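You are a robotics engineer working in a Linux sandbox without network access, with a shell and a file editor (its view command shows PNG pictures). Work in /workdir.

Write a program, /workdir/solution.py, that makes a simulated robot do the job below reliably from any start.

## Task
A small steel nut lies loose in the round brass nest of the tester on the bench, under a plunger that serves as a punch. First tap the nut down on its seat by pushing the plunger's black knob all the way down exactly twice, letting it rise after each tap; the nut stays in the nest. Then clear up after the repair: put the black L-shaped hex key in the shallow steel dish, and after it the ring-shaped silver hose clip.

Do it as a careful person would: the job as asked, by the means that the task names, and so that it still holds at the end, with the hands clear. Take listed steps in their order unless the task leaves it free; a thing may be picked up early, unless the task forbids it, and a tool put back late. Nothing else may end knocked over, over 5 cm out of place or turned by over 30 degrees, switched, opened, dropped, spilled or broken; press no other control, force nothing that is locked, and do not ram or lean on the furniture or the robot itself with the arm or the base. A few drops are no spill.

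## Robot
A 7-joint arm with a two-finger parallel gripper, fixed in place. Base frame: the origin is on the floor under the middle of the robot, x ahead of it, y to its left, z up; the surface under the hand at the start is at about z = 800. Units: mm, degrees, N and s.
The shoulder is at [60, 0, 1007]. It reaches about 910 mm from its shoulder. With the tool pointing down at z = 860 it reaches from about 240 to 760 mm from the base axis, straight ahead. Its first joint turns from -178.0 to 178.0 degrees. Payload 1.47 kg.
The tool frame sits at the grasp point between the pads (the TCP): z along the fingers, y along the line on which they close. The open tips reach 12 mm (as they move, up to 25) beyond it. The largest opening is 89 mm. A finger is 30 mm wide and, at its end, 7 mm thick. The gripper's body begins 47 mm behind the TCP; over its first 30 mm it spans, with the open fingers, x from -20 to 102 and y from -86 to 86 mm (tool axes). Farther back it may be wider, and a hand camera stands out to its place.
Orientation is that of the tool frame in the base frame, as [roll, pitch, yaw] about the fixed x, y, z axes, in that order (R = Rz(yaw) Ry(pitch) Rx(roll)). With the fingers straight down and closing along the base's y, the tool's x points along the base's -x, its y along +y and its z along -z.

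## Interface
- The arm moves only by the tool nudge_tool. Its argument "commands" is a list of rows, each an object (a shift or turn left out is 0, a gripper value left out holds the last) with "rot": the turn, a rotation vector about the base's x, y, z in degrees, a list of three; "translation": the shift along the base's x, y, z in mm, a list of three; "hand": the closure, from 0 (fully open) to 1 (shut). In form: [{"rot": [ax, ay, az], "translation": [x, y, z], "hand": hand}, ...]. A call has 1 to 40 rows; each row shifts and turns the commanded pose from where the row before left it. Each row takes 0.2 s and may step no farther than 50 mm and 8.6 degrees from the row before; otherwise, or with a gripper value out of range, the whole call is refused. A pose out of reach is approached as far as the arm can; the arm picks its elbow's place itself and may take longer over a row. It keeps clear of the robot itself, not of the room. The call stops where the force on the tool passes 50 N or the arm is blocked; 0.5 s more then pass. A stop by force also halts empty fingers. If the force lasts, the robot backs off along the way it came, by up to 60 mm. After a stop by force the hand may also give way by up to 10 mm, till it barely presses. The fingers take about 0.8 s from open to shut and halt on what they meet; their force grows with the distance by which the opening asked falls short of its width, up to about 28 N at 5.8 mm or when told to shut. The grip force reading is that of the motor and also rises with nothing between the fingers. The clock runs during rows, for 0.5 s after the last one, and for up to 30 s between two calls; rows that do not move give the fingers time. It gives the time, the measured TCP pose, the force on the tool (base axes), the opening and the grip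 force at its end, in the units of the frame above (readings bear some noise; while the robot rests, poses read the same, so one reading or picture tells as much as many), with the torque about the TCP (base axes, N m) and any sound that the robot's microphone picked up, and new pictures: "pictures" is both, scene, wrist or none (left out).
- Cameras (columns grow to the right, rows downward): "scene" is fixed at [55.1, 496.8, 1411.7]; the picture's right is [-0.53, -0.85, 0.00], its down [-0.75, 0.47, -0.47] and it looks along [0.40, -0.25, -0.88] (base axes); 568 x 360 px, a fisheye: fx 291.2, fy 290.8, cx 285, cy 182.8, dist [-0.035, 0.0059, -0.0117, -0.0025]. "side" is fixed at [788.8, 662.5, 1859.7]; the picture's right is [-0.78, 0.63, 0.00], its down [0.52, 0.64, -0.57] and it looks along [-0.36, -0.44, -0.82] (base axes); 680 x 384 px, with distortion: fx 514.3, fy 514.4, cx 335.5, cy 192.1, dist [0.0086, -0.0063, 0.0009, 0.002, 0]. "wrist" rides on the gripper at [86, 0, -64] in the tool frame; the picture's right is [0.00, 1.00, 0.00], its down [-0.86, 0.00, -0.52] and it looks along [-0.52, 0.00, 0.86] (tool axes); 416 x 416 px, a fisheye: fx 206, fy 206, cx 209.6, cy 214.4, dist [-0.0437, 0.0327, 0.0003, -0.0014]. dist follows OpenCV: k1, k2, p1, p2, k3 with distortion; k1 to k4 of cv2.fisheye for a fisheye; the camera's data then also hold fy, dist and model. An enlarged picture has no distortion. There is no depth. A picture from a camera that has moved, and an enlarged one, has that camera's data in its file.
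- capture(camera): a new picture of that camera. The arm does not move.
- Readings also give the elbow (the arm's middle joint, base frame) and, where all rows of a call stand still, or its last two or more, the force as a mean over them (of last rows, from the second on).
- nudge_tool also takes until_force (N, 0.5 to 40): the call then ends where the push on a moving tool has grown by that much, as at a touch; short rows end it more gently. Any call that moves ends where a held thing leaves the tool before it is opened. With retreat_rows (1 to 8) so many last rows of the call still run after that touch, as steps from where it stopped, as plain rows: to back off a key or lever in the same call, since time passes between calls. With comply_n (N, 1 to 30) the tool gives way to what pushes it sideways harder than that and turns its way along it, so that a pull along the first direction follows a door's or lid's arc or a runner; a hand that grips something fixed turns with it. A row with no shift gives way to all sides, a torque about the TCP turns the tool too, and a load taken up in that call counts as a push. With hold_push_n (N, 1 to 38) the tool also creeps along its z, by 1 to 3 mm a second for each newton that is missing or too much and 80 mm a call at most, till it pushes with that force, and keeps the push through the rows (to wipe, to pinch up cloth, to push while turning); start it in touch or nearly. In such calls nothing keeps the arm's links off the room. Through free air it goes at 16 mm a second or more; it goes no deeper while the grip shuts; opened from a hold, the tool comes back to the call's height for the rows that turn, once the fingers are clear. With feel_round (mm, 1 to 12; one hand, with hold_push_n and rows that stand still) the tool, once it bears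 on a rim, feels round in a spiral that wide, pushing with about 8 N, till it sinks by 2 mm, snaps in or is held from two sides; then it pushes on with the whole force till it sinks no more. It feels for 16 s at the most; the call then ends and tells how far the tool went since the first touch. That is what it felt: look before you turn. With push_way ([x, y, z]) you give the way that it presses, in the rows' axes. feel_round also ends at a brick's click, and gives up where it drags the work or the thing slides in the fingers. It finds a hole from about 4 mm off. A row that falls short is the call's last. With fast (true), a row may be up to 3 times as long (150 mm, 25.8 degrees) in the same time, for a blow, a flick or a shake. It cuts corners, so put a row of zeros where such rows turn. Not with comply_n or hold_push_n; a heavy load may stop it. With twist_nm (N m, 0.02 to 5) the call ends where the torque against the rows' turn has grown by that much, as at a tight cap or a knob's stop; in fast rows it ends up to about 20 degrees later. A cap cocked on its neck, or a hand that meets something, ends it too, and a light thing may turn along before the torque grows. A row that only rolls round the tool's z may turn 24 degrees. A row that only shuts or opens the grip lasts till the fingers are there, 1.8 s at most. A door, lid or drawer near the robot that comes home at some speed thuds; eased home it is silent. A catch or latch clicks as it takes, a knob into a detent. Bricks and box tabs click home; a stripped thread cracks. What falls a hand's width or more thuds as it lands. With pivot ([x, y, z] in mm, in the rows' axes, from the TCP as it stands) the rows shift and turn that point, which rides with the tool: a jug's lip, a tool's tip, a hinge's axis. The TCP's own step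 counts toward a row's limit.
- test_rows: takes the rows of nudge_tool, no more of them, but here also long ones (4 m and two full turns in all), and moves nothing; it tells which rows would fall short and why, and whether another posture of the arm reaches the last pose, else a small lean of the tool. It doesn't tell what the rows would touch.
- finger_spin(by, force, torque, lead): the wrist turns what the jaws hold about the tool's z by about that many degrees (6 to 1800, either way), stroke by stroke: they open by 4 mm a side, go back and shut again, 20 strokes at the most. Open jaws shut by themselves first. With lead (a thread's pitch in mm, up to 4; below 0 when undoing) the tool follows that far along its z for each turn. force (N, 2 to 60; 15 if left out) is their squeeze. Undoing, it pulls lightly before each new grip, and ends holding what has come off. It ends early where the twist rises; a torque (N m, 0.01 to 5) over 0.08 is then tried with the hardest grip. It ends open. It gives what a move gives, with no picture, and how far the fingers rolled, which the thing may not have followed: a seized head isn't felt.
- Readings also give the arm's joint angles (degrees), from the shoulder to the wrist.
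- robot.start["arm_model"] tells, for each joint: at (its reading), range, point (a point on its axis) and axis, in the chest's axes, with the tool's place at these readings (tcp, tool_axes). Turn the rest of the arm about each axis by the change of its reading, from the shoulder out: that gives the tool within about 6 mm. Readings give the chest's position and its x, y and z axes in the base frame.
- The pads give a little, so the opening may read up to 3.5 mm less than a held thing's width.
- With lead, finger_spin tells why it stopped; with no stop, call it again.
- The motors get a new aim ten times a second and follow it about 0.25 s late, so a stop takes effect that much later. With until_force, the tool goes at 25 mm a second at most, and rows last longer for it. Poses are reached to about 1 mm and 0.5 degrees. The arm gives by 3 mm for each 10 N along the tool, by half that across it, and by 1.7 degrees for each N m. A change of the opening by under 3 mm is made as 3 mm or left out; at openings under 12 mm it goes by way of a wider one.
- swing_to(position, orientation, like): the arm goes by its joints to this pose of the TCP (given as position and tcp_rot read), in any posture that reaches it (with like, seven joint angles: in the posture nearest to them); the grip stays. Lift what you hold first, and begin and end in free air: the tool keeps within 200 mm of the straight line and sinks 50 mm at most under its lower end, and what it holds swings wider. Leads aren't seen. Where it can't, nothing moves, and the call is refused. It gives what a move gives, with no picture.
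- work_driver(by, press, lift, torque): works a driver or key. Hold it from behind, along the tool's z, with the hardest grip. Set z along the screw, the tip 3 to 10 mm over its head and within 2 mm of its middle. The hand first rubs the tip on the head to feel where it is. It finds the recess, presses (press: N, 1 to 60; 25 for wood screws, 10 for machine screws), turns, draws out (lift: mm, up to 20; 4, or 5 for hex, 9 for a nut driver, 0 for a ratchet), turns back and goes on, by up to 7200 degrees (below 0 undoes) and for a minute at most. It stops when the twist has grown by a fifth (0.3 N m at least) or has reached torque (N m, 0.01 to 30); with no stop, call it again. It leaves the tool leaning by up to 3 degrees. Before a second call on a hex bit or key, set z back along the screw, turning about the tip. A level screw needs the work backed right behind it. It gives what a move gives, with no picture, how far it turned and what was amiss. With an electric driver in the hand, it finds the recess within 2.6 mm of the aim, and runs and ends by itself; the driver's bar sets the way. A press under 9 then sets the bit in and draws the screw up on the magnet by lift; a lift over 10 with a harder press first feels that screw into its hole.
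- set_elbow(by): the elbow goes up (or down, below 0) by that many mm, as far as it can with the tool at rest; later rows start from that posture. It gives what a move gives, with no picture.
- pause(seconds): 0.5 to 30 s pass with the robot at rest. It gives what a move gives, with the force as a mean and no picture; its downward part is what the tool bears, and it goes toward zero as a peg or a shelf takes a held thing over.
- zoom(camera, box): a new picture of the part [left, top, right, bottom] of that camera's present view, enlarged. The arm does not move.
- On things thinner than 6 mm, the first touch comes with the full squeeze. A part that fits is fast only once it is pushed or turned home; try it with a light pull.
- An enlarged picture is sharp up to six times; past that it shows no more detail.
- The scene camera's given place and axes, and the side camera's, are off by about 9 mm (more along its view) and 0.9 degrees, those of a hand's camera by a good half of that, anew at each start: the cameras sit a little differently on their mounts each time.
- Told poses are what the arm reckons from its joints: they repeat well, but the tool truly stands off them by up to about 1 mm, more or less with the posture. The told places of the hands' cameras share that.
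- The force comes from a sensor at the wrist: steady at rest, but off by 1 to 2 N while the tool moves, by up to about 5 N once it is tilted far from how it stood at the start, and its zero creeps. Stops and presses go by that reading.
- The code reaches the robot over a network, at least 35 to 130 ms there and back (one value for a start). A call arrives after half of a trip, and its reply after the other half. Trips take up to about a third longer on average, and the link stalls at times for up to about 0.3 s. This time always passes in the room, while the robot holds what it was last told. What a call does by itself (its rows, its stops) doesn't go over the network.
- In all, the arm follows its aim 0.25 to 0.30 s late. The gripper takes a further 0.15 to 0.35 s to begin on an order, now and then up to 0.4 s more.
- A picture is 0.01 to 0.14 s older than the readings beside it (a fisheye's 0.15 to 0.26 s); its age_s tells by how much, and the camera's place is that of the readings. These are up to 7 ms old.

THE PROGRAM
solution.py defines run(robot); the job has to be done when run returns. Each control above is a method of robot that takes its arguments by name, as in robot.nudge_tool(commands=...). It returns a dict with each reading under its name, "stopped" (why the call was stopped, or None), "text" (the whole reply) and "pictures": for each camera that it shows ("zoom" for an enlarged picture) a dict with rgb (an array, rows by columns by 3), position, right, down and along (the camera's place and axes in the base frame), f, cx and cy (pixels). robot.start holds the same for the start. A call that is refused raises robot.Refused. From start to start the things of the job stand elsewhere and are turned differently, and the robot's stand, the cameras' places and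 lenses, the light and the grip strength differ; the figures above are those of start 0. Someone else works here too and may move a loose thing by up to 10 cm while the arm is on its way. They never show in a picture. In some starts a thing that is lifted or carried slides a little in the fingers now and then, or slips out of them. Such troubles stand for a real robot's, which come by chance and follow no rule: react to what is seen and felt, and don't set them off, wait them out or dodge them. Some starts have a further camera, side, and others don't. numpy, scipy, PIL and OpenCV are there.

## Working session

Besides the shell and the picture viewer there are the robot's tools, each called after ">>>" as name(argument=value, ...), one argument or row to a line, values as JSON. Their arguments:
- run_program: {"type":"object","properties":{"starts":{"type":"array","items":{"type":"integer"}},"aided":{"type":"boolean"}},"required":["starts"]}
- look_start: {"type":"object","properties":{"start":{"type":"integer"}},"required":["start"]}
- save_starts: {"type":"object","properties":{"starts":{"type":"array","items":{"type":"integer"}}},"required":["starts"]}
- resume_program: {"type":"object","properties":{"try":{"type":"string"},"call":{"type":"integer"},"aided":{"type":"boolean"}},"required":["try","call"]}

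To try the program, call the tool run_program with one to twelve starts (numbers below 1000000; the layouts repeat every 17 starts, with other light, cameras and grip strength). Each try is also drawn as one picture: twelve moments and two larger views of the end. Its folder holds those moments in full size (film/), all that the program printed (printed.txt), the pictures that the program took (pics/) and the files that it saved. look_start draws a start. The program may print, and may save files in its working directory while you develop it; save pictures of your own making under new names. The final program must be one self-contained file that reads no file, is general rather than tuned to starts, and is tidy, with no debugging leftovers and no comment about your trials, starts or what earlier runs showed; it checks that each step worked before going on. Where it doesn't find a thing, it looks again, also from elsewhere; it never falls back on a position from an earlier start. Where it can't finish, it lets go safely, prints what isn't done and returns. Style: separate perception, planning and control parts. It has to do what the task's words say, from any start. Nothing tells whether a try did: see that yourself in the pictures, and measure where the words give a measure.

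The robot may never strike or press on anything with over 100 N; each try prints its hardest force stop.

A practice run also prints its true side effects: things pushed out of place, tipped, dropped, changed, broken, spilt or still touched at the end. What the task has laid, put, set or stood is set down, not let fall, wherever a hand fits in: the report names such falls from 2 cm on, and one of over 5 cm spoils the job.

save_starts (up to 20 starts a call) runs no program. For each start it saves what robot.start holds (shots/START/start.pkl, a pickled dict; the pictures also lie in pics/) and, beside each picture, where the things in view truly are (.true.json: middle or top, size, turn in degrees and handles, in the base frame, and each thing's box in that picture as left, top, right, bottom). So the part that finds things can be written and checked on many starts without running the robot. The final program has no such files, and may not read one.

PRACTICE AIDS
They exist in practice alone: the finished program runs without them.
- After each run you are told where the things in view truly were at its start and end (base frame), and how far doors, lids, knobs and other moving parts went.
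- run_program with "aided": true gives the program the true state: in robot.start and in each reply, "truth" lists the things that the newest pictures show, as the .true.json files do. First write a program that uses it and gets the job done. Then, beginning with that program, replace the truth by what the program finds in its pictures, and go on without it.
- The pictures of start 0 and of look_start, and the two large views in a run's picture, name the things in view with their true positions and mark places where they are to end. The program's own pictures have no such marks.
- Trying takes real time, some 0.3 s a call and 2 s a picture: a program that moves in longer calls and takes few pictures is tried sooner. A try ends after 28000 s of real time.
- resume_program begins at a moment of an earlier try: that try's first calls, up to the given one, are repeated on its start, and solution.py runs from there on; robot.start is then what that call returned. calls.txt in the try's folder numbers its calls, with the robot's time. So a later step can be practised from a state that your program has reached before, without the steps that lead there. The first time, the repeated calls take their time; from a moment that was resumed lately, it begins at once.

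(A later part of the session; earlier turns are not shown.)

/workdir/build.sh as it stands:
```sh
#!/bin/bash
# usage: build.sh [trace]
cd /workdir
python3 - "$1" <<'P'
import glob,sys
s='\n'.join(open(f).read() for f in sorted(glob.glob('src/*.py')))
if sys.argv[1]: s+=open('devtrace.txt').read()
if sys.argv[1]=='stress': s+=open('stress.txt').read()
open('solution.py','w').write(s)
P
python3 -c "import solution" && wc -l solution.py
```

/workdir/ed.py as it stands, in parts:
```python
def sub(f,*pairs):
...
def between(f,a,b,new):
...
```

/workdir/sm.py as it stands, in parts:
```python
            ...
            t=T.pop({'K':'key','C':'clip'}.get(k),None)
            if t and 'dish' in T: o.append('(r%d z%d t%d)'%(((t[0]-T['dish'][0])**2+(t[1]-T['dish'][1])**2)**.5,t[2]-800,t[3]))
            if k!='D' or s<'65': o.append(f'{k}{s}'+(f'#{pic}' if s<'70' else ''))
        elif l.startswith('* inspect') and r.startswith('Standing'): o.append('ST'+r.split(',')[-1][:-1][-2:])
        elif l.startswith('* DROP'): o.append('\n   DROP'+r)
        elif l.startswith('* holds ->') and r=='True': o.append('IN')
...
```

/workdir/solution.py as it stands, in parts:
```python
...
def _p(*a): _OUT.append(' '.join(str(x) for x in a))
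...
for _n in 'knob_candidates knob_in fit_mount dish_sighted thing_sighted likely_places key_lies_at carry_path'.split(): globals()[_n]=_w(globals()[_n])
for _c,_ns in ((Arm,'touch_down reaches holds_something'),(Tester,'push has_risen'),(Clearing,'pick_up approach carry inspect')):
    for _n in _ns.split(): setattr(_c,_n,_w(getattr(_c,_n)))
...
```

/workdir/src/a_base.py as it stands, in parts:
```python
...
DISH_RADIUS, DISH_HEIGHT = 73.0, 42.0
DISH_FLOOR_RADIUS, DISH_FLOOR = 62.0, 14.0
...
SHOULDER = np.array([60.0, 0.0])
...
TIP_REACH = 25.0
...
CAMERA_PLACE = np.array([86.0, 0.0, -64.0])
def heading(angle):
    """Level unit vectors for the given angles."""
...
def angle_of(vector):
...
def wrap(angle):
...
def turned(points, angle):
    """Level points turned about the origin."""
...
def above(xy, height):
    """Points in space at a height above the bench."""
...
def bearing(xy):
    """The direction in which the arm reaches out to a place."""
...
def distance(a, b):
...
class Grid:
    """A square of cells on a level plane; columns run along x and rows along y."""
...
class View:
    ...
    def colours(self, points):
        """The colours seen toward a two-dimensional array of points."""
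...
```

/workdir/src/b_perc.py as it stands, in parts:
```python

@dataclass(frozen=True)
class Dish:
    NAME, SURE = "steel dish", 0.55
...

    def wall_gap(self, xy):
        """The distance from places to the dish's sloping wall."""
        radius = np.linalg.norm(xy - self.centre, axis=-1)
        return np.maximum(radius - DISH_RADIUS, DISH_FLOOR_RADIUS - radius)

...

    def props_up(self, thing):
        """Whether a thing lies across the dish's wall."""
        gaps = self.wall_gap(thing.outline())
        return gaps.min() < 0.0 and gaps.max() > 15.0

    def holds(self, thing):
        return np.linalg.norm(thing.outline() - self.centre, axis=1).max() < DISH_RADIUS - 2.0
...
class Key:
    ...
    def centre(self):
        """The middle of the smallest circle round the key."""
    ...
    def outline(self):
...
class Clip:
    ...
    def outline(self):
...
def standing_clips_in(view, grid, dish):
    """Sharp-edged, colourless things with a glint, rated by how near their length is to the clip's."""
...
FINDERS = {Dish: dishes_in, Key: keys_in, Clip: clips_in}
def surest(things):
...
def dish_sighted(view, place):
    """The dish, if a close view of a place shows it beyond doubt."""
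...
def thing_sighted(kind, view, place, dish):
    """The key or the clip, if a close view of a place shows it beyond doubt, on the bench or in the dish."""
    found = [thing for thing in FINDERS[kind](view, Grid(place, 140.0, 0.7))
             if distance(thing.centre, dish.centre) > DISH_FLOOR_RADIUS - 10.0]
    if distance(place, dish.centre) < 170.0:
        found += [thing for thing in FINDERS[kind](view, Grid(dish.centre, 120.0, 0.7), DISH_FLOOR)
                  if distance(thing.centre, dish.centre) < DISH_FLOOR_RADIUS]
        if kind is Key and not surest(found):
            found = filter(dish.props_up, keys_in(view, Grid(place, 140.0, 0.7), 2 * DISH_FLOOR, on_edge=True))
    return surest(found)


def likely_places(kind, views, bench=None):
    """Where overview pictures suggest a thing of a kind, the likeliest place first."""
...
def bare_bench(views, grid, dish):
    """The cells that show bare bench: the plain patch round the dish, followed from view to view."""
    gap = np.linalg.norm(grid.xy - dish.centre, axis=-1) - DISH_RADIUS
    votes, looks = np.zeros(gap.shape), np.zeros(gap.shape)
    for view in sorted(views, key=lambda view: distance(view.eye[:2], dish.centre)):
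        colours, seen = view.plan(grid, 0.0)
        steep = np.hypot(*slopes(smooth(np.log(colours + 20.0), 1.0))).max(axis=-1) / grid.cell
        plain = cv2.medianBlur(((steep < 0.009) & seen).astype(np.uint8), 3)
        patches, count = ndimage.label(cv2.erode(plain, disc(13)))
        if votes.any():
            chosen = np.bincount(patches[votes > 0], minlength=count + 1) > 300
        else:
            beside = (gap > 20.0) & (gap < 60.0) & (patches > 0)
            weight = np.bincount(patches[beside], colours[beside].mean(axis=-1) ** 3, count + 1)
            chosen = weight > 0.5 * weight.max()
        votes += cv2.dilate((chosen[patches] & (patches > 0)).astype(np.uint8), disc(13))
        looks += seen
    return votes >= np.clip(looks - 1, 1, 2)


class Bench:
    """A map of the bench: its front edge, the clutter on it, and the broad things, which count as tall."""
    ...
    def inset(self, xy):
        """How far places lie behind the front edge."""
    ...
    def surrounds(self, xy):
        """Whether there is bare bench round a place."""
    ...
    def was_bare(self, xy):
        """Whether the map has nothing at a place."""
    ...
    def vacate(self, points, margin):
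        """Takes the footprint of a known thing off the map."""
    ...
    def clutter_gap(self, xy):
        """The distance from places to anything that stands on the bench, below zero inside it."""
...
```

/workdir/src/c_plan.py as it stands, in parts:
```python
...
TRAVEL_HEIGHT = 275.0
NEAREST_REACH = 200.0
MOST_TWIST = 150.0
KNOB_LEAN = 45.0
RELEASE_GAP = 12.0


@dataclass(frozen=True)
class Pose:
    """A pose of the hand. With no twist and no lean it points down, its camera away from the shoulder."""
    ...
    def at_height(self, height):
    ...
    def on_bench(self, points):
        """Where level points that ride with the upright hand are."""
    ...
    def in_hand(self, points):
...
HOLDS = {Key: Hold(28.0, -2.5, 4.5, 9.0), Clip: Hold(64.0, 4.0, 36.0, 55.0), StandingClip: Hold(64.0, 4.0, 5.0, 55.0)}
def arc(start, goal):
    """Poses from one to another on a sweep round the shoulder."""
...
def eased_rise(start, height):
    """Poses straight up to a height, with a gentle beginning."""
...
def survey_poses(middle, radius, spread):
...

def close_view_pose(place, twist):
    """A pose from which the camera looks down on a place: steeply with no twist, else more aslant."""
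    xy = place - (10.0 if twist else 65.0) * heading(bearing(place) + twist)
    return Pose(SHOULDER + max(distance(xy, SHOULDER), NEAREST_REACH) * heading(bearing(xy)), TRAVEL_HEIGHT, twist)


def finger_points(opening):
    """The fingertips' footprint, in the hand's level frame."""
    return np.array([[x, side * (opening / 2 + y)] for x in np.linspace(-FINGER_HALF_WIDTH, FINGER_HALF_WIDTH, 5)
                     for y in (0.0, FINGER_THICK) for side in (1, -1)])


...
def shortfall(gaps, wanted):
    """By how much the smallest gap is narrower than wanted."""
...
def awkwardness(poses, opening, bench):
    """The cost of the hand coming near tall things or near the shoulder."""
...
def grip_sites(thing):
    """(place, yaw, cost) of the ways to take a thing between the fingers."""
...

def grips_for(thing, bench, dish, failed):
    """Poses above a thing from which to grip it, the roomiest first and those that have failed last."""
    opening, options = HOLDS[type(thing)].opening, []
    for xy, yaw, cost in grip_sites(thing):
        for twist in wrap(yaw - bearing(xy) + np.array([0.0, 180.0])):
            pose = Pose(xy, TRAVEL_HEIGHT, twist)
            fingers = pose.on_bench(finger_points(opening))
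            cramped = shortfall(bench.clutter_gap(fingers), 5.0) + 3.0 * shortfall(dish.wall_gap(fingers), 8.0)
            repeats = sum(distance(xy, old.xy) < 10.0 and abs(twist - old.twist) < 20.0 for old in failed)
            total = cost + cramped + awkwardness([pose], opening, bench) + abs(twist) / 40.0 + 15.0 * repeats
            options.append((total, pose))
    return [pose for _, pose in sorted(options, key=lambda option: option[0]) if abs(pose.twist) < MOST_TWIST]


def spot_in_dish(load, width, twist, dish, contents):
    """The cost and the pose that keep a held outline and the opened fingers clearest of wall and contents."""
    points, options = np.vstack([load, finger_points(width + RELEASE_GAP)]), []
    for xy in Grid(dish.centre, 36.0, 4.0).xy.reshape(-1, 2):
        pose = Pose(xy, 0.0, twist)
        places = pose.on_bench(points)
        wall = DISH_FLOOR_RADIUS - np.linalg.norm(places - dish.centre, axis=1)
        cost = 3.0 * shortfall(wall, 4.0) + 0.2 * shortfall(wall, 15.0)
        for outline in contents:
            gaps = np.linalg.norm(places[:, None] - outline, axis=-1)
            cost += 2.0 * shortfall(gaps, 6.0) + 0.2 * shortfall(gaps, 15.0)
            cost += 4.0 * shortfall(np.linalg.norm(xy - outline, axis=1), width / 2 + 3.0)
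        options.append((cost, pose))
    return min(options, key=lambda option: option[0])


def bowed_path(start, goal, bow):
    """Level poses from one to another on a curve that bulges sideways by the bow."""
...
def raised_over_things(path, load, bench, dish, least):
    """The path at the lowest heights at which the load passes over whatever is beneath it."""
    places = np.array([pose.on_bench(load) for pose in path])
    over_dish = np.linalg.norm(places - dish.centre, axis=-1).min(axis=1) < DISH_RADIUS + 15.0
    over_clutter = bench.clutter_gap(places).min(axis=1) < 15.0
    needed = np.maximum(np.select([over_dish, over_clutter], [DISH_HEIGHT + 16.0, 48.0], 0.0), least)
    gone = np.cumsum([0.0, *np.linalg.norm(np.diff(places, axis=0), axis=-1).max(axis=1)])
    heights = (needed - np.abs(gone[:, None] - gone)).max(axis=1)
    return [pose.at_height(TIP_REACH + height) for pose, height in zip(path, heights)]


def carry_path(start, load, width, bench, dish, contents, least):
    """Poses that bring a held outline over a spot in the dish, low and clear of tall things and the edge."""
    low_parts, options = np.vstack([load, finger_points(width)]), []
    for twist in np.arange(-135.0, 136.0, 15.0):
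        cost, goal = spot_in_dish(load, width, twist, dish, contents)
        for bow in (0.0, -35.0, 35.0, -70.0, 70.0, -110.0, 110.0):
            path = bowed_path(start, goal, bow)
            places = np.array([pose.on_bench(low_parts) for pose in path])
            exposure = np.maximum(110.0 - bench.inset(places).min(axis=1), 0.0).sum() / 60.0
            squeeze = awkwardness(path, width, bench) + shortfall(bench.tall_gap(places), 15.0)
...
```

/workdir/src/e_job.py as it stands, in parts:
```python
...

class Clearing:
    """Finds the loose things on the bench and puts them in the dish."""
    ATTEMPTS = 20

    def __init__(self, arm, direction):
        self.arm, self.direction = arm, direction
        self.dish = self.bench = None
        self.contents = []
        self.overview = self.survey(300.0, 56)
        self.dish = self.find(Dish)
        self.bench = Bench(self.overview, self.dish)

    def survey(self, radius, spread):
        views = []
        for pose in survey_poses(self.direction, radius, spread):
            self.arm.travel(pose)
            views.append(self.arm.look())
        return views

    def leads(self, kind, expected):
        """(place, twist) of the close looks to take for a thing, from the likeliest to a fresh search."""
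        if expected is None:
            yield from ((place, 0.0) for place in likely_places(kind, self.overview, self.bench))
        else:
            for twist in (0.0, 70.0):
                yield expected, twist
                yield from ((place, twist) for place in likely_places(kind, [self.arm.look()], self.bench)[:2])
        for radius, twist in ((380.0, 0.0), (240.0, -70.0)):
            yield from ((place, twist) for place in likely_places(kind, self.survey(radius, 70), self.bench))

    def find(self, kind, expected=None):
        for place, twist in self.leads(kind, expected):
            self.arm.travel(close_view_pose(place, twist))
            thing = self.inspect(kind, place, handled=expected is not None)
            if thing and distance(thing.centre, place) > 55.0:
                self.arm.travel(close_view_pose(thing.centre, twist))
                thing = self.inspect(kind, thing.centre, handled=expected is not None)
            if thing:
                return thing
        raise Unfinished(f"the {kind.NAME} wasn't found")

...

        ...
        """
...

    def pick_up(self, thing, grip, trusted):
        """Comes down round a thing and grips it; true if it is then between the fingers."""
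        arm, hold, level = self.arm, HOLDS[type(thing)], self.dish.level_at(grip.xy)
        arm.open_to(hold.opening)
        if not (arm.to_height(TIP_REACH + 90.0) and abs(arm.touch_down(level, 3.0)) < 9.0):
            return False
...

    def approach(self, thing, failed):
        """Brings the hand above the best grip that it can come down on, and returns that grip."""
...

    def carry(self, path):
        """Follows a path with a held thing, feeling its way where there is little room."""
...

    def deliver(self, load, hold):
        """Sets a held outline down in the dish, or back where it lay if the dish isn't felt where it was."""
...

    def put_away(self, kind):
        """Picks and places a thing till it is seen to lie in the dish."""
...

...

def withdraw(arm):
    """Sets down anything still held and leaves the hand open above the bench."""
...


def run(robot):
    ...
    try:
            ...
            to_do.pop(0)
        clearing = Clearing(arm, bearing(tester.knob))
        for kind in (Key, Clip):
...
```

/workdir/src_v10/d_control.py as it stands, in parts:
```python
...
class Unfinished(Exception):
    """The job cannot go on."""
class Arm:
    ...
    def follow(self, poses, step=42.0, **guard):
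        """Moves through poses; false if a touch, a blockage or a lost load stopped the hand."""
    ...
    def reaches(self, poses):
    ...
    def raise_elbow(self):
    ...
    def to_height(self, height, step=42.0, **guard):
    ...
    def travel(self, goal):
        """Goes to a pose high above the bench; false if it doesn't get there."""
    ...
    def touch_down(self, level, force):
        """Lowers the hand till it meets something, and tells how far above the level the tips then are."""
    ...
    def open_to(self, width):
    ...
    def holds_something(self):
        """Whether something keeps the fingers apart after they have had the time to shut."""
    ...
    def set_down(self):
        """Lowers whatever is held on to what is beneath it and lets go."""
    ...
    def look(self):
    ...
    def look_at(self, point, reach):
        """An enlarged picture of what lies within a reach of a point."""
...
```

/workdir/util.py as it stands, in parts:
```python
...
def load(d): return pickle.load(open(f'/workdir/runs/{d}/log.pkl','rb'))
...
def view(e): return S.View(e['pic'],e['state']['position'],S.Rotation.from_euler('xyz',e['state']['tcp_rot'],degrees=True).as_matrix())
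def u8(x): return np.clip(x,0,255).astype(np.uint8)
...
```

View /workdir/v/m.jpg

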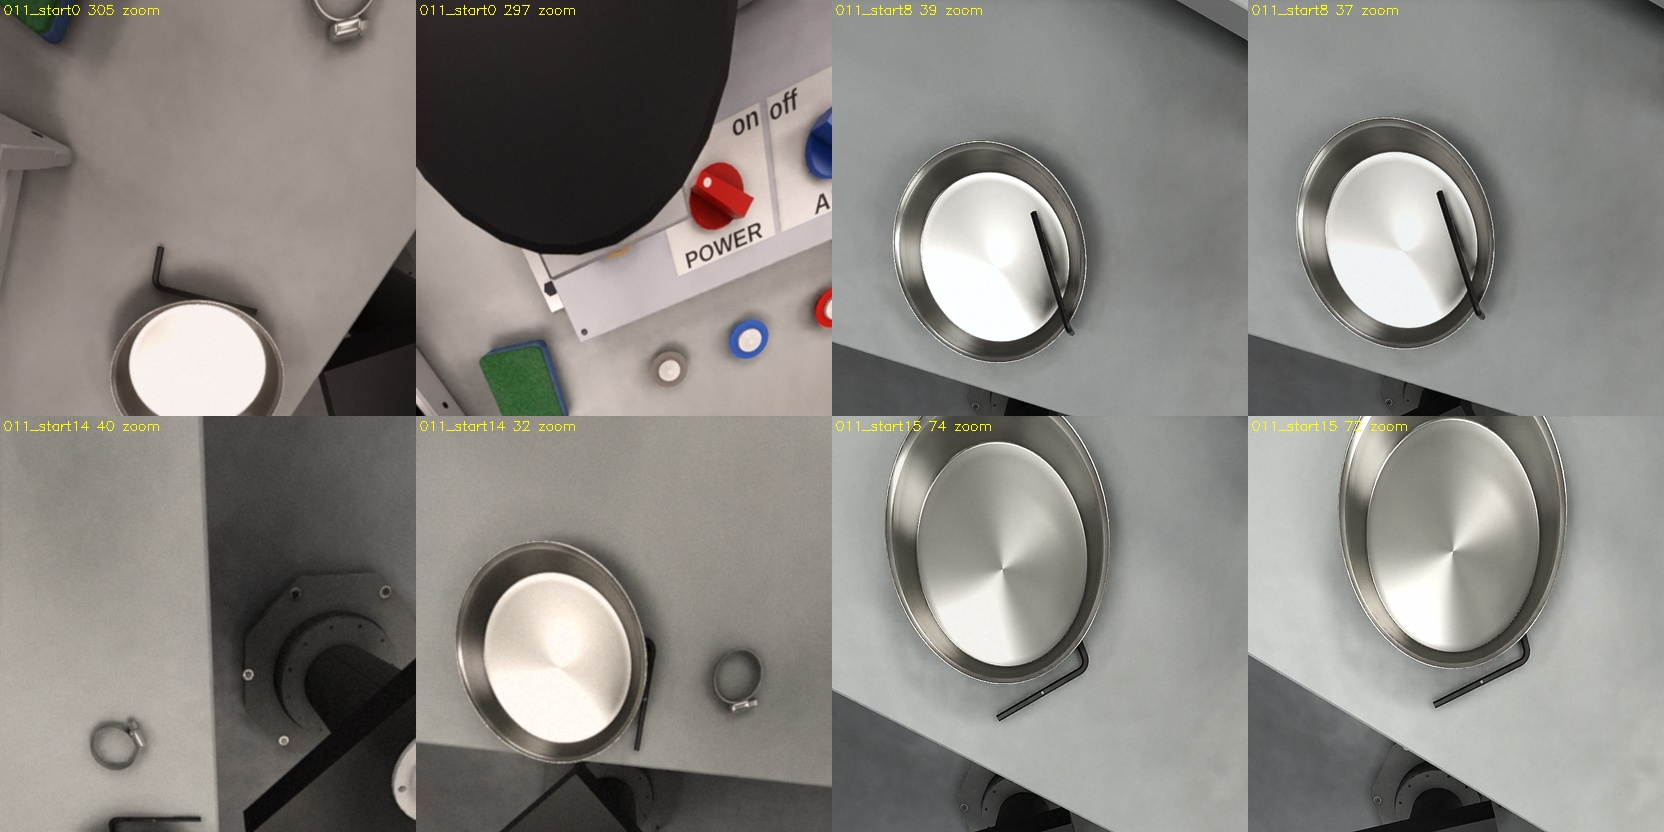

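```bash
cd /workdir && python3 - <<'P'
from util import *
L=load('011_start11');ims=[];lab=[]
for lo,hi in ((-1,1),(25,30)):
    e=[e for e in L if 'capture' in e['tag'] and lo<e['state']['grip_width']<hi][1]
    v=view(e)
    y,z=np.meshgrid(np.arange(-60,60,.2),np.arange(-60,30,.2))
    im=v.colours(v.tcp+np.stack([y*0+15,y,z],-1)@v.tool.T).copy()
    im=255*(im/255)**.6
    for a in range(-60,60,10): cv2.line(im,((a+60)*5,0),((a+60)*5,449),(0,200,0) if a else (255,0,0),1)
    for h in (0,14,28,42): cv2.line(im,(0,(85-h)*5),(599,(85-h)*5),(0,0,255),1)
    ims.append(im)
cv2.imwrite('v/m.jpg',u8(np.hstack(ims))[...,::-1])
P
grep -n "DROP -> 53" -A32 runs/011_start0/trace.txt | cut -c1-150 | grep -v "^[0-9]*-T \|test_rows"
```

```text
157:* DROP -> 53
158-85 nudge 1  t 137.7 [288.4 325.5 883.3] [-180.    0.   84.] F [ 0.  -0.1 -0.2] w 12.7 [ 42  -7  13 139   2  48 -31] 
159-86 nudge 1  t 138.9 [288.3 325.4 883.3] [-180.    0.   84.] F [ 0.1  0.1 -0.2] w 0.0 [ 42  -7  13 139   2  48 -31] 
160-87 pause 0  t 140.4 [288.3 325.4 883.3] [-180.    0.   84.] F [0. 0. 0.] w 0.0 [ 42  -7  13 139   2  48 -31] 
161-* holds_something  -> False
162-88 nudge 9  t 142.8 [ 287.4  325.5 1075.2] [-180.    0.   84.] F [-0.2 -0.1 -0.3] w 0.0 [ 41 -16  12 116   4  80 -32] 
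163-89 nudge 6  t 144.7 [ 250.8  273.  1075. ] [-180.    0.   55.] F [ 0.1  0.  -0.4] w 0.0 [ 37 -29  14 126   7  83  -7] 
164-90 zoom pic 20
168-* sighted Dish [287.7 326.4] -> Dish([235.2 339.9],0.79)
169-* sighted Key [287.7 326.4] -> Key([315.1 357.4],249.56,1,0.70)
170-* inspect Key [287.7 326.4] -> Key([315.1 357.4],249.56,1,0.70)
171-* holds -> False
172-91 nudge 5  t 148.7 [ 301.5  318.2 1074.9] [-180.    0.   69.] F [-0.1 -0.2 -0.2] w 0.0 [ 38 -16  13 115   4  80 -20] 
173-92 set_e 0  t 149.6 [ 301.4  318.3 1074.8] [-180.    0.   69.] F [ 0.   0.  -0.1] w 0.0 [ 38 -16  13 115   4  80 -20] 
175-* reaches [Pose([300.8 318.9],238.57,16.61,0.00),Pose([300.8 318.9],129.29,16.61,0.00),Pose([300.8 3 -> True
176-* approach Key([315.1 357.4],249.56,1,0.70) [] -> Pose([300.8 318.9],275.00,16.61,0.00)
177-94 nudge 1  t 151.1 [ 301.4  318.3 1074.8] [-180.    0.   69.] F [-0.1 -0.1 -0.2] w 28.1 [ 38 -16  13 115   4  80 -20] 
178-95 nudge 6  t 152.9 [301.2 317.9 914.9] [-180.    0.   69.] F [ 0.  -0.1 -0.3] w 28.1 [ 38 -10  15 136   3  53 -19] 
179-96 nudge 18 3.0 t 157.2 [301.9 318.6 838.7] [-180.    0.   69.] F [-0.1 -0.5  0.4] w 28.1 [ 37  -1  16 142   1  39 -17] STOP stopped in row 13: th
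180-* touch_down 14.00 3.00 -> -0.30
181-97 nudge 3  t 158.4 [302.  318.6 838.6] [-180.    0.   69.] F [-0.7 -1.4  3.7] w 28.1 [ 37  -1  16 142   1  40 -17] 
182-98 nudge 1  t 159.7 [300.6 320.  838.9] [-179.   -0.   70.] F [-3.2 -1.6  7.8] w 14.3 [ 37  -1  16 142   3  40 -20] 
183-99 nudge 1  t 161.8 [300.2 320.1 840.3] [-177.   -0.   70.] F [ 0.  -0.2 -0.4] w 27.5 [ 37  -1  15 141   4  40 -22] 
184-* pick_up Key([315.1 357.4],249.56,1,0.70) Pose([300.8 318.9],275.00,16.61,0.00) -> False
185-100 nudge 10  t 164.3 [ 300.7  318.3 1074.8] [-180.    0.   69.] F [ 0.1  0.1 -0.3] w 27.5 [ 36 -16  14 115   4  81 -20] 
186-101 nudge 5  t 166.0 [ 261.4  266.7 1074.4] [-180.    0.   53.] F [ 0.  -0.1 -0.2] w 27.5 [ 34 -29  14 126   7  83  -7] 
187-102 zoom pic 21Traceback (most recent call last):
  File "<stdin>", line 4, in <module>
IndexError: list index out of range
```

View /workdir/v/m.jpg

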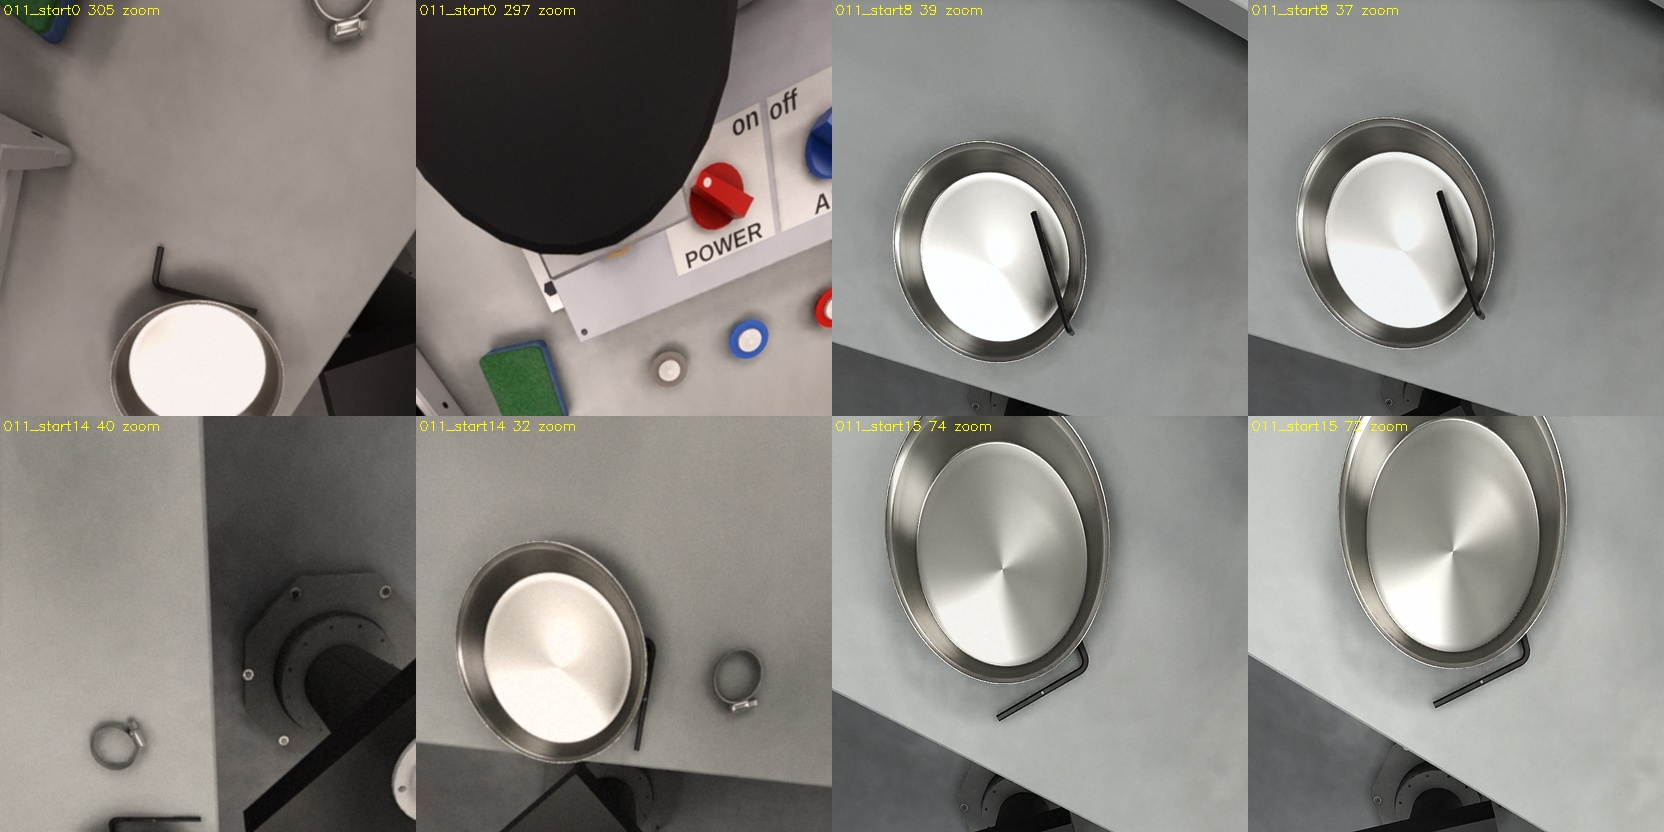

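```bash
cd /workdir && python3 - <<'P'
from util import *
L=load('011_start0');ims=[];lab=[]
for lo,hi in ((-1,1),(25,30)):
    e=[e for e in L if 'capture' in e['tag'] and lo<e['state']['grip_width']<hi][0 if lo>0 else 4]
    v=view(e)
    y,z=np.meshgrid(np.arange(-60,60,.25),np.arange(-60,30,.25))
    im=v.colours(v.tcp+np.stack([y*0+15,y,z],-1)@v.tool.T).copy()
    im=255*(im/255)**.6
    for a in range(-60,60,10): cv2.line(im,((a+60)*4,0),((a+60)*4,449),(0,200,0) if a else (255,0,0),1)
    for h in (0,14,28,42): cv2.line(im,(0,(85-h)*4),(599,(85-h)*4),(0,0,255),1)
    ims.append(im)
cv2.imwrite('v/m.jpg',u8(np.hstack(ims))[...,::-1])
P
```

```text
(no output)
```

View /workdir/v/m.jpg

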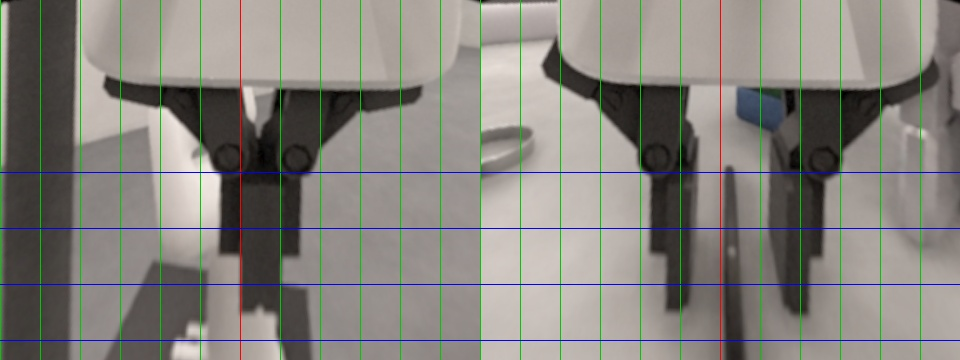

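```bash
cd /workdir && python3 - <<'P'
from ed import *
between('src/b_perc.py','    def wall_gap(self, xy):','@dataclass(frozen=True)\nclass Key','''    def radii(self, xy):
        return np.linalg.norm(xy - self.centre, axis=-1)

    def wall_gap(self, xy):
        """The distance from places to the dish's sloping wall."""
        return np.maximum(self.radii(xy) - DISH_RADIUS, DISH_FLOOR_RADIUS - self.radii(xy))

    def level_at(self, xy):
        """The height of the ground at a place."""
        return DISH_FLOOR if self.radii(xy) < DISH_RADIUS else 0.0

    def crowds(self, thing):
        """Whether a thing is at or near the dish's wall."""
        return self.wall_gap(thing.outline()).min() < 12.0

    def bears(self, thing):
        """Whether a thing rests in the dish, though perhaps against its wall."""
        return self.radii(thing.outline()).mean() < DISH_FLOOR_RADIUS

    def holds(self, thing):
        """Whether a thing is wholly within the dish's rim."""
        return self.radii(thing.outline()).max() < DISH_RADIUS - 2.0


''')
sub('src/b_perc.py',
('''    found = [thing for thing in FINDERS[kind](view, Grid(place, 140.0, 0.7))
             if distance(thing.centre, dish.centre) > DISH_FLOOR_RADIUS - 10.0]
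    if distance(place, dish.centre) < 170.0:
        found += [thing for thing in FINDERS[kind](view, Grid(dish.centre, 120.0, 0.7), DISH_FLOOR)
                  if distance(thing.centre, dish.centre) < DISH_FLOOR_RADIUS]
''','''    found = [thing for thing in FINDERS[kind](view, Grid(place, 140.0, 0.7)) if not dish.bears(thing)]
    if dish.radii(place) < 170.0:
        found += filter(dish.bears, FINDERS[kind](view, Grid(dish.centre, 120.0, 0.7), DISH_FLOOR))
'''),
('filter(dish.props_up, keys_in','filter(dish.props_up, keys_in'),
('''    def crowds(self''','''    def props_up(self, thing):
        """Whether a thing lies across the dish's wall."""
        gaps = self.wall_gap(thing.outline())
        return gaps.min() < 0.0 and gaps.max() > 15.0

    def crowds(self'''),
('np.linalg.norm(grid.xy - dish.centre, axis=-1) - DISH_RADIUS','dish.radii(grid.xy) - DISH_RADIUS'))
between('src/c_plan.py','def close_view_pose','def finger_points','''def close_view_pose(place, stance, farthest):
    """A pose from which to see a place; the stance is the hand's twist and how far past the place the camera is."""
    twist, past = stance
    xy = place + (past - CAMERA_PLACE[0]) * heading(bearing(place) + twist)
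    radius = np.clip(distance(xy, SHOULDER), NEAREST_REACH, farthest)
    return Pose(SHOULDER + radius * heading(bearing(xy)), TRAVEL_HEIGHT, twist)


def looks_under_rim(dish, first):
    """(place, stance) of looks from all round under the dish's overhang, beginning on the side of a place."""
    for outward in angle_of(first - dish.centre) + np.array([0.0, 50.0, -50.0, 110.0, -110.0, 180.0]):
        place = dish.centre + DISH_RADIUS * heading(outward)
        twist = wrap(outward - bearing(place))
        if abs(twist) < MOST_TWIST:
            yield place, (twist, 140.0)


''')
sub('src/c_plan.py',('RELEASE_GAP = 12.0\n','RELEASE_GAP = 12.0\nFROM_ABOVE, FROM_LEFT, FROM_RIGHT = (0.0, 21.0), (70.0, 76.0), (-70.0, 76.0)\n'),
('np.linalg.norm(places - dish.centre, axis=1)','dish.radii(places)'),('np.linalg.norm(places - dish.centre, axis=-1)','dish.radii(places)'))
between('src/c_plan.py','def grips_for','def spot_in_dish','''def press_sites(thing, dish):
    """(place, yaw, cost) of the ways to set the shut fingertips on a thing, with their flat side to the dish's wall."""
    sites = []
    for point in thing.outline():
        outward, gap = angle_of(point - dish.centre), dish.wall_gap(point)
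        aside = -np.clip(12.0 - gap, 0.0, 5.0) if dish.level_at(point) else np.clip(18.0 - gap, 0.0, 5.0)
        sites.append((point + aside * heading(outward), outward + 90.0, -0.5 * gap - dish.level_at(point)))
    return sites


def hemmed_in(thing, dish):
    """Whether the dish's wall leaves the open fingers no room round a thing."""
    fingers = finger_points(HOLDS[type(thing)].opening)
    return all(dish.wall_gap(xy + turned(fingers, yaw)).min() < 5.0 for xy, yaw, _ in grip_sites(thing))


def poses_over(sites, opening, bench, dish, failed):
    """Poses from which to come down on sites, the roomiest first and those that have failed last."""
    options = []
    for xy, yaw, cost in sites:
        for twist in wrap(yaw - bearing(xy) + np.array([0.0, 180.0])):
            pose = Pose(xy, TRAVEL_HEIGHT, twist)
            fingers = pose.on_bench(finger_points(opening))
            cramped = shortfall(bench.clutter_gap(fingers), 5.0) + 3.0 * shortfall(dish.wall_gap(fingers), 8.0)
            repeats = sum(distance(xy, old.xy) < 10.0 and abs(twist - old.twist) < 20.0 for old in failed)
            total = cost + cramped + awkwardness([pose], opening, bench) + abs(twist) / 40.0 + 15.0 * repeats
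            options.append((total, pose))
    return [pose for _, pose in sorted(options, key=lambda option: option[0]) if abs(pose.twist) < MOST_TWIST]


def away_from_wall(start, bench, dish):
    """The pose to which to draw a thing: toward the dish's middle, or out over bare bench."""
    outward = angle_of(start.xy - dish.centre)
    if dish.level_at(start.xy):
        return replace(start, xy=start.xy - 25.0 * heading(outward))

    def room(xy):
        return min(dish.wall_gap(xy), bench.inset(xy) - 10.0, bench.clutter_gap(xy) + 20.0)

    return replace(start, xy=max(start.xy + 35.0 * heading(outward + np.arange(-75.0, 76.0, 15.0)), key=room))


''')
between('src/e_job.py','class Clearing:','    def pick_up','''class Clearing:
    """Finds the loose things on the bench in front of the tester's knob and puts them in the dish."""
    ATTEMPTS = 20

    def __init__(self, arm, knob):
        self.arm, self.direction = arm, bearing(knob)
        self.farthest = distance(knob[:2], SHOULDER) - 160.0
        self.dish = self.bench = None
        self.contents = []
        self.overview = self.survey(300.0, 56)
        self.dish = self.find(Dish)
        self.bench = Bench(self.overview, self.dish)

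    def survey(self, radius, spread):
        views = []
        for pose in survey_poses(self.direction, radius, spread):
            self.arm.travel(pose)
            views.append(self.arm.look())
        return views

    def leads(self, kind, expected):
        """(place, stance) of the close looks to take for a thing, from the likeliest to a fresh search."""
        if expected is None:
            yield from ((place, FROM_ABOVE) for place in likely_places(kind, self.overview, self.bench))
        else:
            for stance in (FROM_ABOVE, FROM_LEFT):
                yield expected, stance
                yield from ((place, stance) for place in likely_places(kind, [self.arm.look()], self.bench)[:2])
        if kind is not Dish:
            yield from looks_under_rim(self.dish, self.arm.pose.xy if expected is None else expected)
        for radius, stance in ((380.0, FROM_ABOVE), (240.0, FROM_RIGHT)):
            yield from ((place, stance) for place in likely_places(kind, self.survey(radius, 70), self.bench))

    def find(self, kind, expected=None):
        for place, stance in self.leads(kind, expected):
            thing = self.inspect(kind, place, stance, handled=expected is not None)
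            if thing and distance(thing.centre, place) > 55.0:
                thing = self.inspect(kind, thing.centre, stance, handled=expected is not None)
            if thing:
                return thing
        raise Unfinished(f"the {kind.NAME} wasn't found")

    def inspect(self, kind, place, stance, handled):
        """Takes a close look at a place, and keeps track of the dish if it is there.

        A clip that has been handled may have come to stand on its edge.
        """
        self.arm.travel(close_view_pose(place, stance, self.farthest))
        view = self.arm.look_at(above(place, 0.0), 140.0)
        if kind is Dish:
            return dish_sighted(view, place)
        if self.dish.radii(place) < DISH_FLOOR_RADIUS:
            self.dish = dish_sighted(view, place) or self.find(Dish, self.dish.centre)
        elif self.dish.wall_gap(place) < 40.0:
            self.dish = dish_sighted(view, place) or self.dish
        thing = thing_sighted(kind, view, place, self.dish)
        if kind is Clip and handled and not thing:
            thing = surest(clip for clip in standing_clips_in(view, Grid(place, 140.0, 0.7), self.dish)
                           if self.bench.was_bare(clip.centre))
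        return thing if thing and self.bench.surrounds(thing.centre) else None

    def approach(self, sites, opening, failed):
        """Brings the hand, opened, above the best site that it can come down on, and returns its pose there."""
        for pose in poses_over(sites, opening, self.bench, self.dish, failed):
            if self.arm.travel(pose):
                self.arm.raise_elbow()
                if self.arm.reaches(arc(pose, pose.at_height(TIP_REACH - 5.0))):
                    self.arm.open_to(opening)
                    return pose
        raise Unfinished("it is out of reach")

    def draw_clear(self, press):
        """Presses lightly on the thing under the shut fingertips and slides it away from the dish's wall."""
        arm = self.arm
        if arm.to_height(TIP_REACH + 90.0) and 1.5 < arm.touch_down(self.dish.level_at(press.xy), 3.0) < 20.0:
            arm.to_height(arm.height - 2.0)
            arm.follow([away_from_wall(arm.pose, self.bench, self.dish)], step=4.0)

''')
between('src/e_job.py','    def approach(self, thing, failed):','    def carry','')
sub('src/e_job.py',('        arm.open_to(hold.opening)\n',''),('Clearing(arm, bearing(tester.knob))','Clearing(arm, tester.knob)'))
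between('src/e_job.py','    def put_away','def withdraw','''    def attempt(self, thing, failed):
        """Takes a thing to the dish or, if the wall is in the way, draws it clear; returns the pose tried.

        Near the wall the two are tried in turn for as long as they fail to move the thing.
        """
        hold, crowded = HOLDS[type(thing)], self.dish.crowds(thing)
        if crowded and (hemmed_in(thing, self.dish) + len(failed)) % 2:
            pose = self.approach(press_sites(thing, self.dish), 0.0, failed)
            self.draw_clear(pose)
        else:
            pose = self.approach(grip_sites(thing), hold.opening, failed)
            if self.pick_up(thing, pose, trusted=crowded or bool(failed)):
                self.deliver(pose.in_hand(thing.outline()), hold)
        return pose

    def put_away(self, kind):
        """Works on a thing till it is seen to lie in the dish."""
        thing, failed = self.find(kind), []
        self.bench.vacate(thing.outline(), 16.0)
        for _ in range(self.ATTEMPTS):
            if self.dish.holds(thing):
                break
            pose = self.attempt(thing, failed)
            before, thing = thing, self.find(kind, self.arm.pose.xy)
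            failed = [*failed, pose] if distance(thing.centre, before.centre) < 5.0 else []
        if not self.dish.bears(thing):
            raise Unfinished(f"the {kind.NAME} couldn't be brought to the dish")
        self.contents.append(thing.outline())

    def check(self, kind):
        if not self.dish.bears(self.find(kind, self.dish.centre)):
            raise Unfinished(f"the {kind.NAME} is no longer in the dish")


''')
sub('devtrace.txt',("pick_up approach carry inspect","pick_up approach carry inspect draw_clear"))
sub('sm.py',("        elif l.startswith('* DROP')","        elif l.startswith('* draw_clear'): o.append('DRAW')\n        elif l.startswith('* BACK'): o.append('BACK')\n        elif l.startswith('* DROP')"),
("""if t and 'dish' in T: o.append('(r%d z%d t%d)'%(((t[0]-T['dish'][0])**2+(t[1]-T['dish'][1])**2)**.5,t[2]-800,t[3]))""",
"""if t and 'dish' in T:
                q='(r%d z%d t%d)'%(((t[0]-T['dish'][0])**2+(t[1]-T['dish'][1])**2)**.5,t[2]-800,t[3])
                if q!=T.get('last'): o.append(q)
                T['last']=q"""))
P
cat > stress.txt <<'P'

# ---- development drop test ----
_left=[5,4];_home={};_rng=[None];_back=[0]
_carry0=Clearing.carry;_holds0=Dish.holds;_deliver0=Clearing.deliver
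Clearing.ATTEMPTS=26
def _deliver(self,load,hold):
    k=len(self.contents);arm=self.arm
    if _rng[0] is None: _rng[0]=np.random.default_rng(int(self.dish.centre.sum()*1000)%100000)
    r=_rng[0];home=_home.setdefault(k,arm.pose)
    if _left[k]<=0: return _deliver0(self,load,hold)
    if self.dish.radii(arm.pose.xy)<73:
        if not _back[0]: return _deliver0(self,load,hold)
        _back[0]=0
        goal=replace(home,twist=float(np.clip(home.twist+r.uniform(-40,40),-140,140)))
        arm.follow(eased_rise(arm.pose,TIP_REACH+90)+[p.at_height(TIP_REACH+90) for p in bowed_path(arm.pose,goal,0)[1:]])
        arm.set_down();_p('* BACK');return
    _back[0]=0
    path=carry_path(arm.pose,load,arm.width,self.bench,self.dish,self.contents,22.)
    rad=r.uniform(50,105)
    fine=[Pose(a.xy+s*(b.xy-a.xy),a.height+s*(b.height-a.height),a.twist+s*(b.twist-a.twist)) for a,b in zip(path,path[1:]) for s in (0,.25,.5,.75)]
    n=next((i for i,p in enumerate(fine) if self.dish.radii(p.on_bench(load).mean(axis=0))<rad),len(fine)-1)
    if not self.carry(eased_rise(arm.pose,path[0].height)+fine[4:n:4]+[fine[n]]) and not arm.holds_something(): return
    _left[k]-=1;o=fine[n].on_bench(load)
    _p('* DROP ->','%d/a%d/in%d'%(self.dish.radii(o.mean(axis=0)),abs(wrap(2*(angle_of(o[9]-o[0])-angle_of(o.mean(axis=0)-self.dish.centre))))/2,self.bench.inset(o).min()))
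    arm.open_to(arm.width+5);arm.to_height(arm.height+25);arm.open_to(0.0)
Clearing.deliver=_deliver
import sys as _sys
def _holds(self,thing):
    r=_holds0(self,thing)
    if _sys._getframe(1).f_code.co_name=='put_away':
        _p('* holds ->',r)
        if r and _left[0 if isinstance(thing,Key) else 1]>0 and _back[0]<3: _back[0]+=1;return False
    return r
Dish.holds=_holds
P
./build.sh stress
```

```text
1354 solution.py
```

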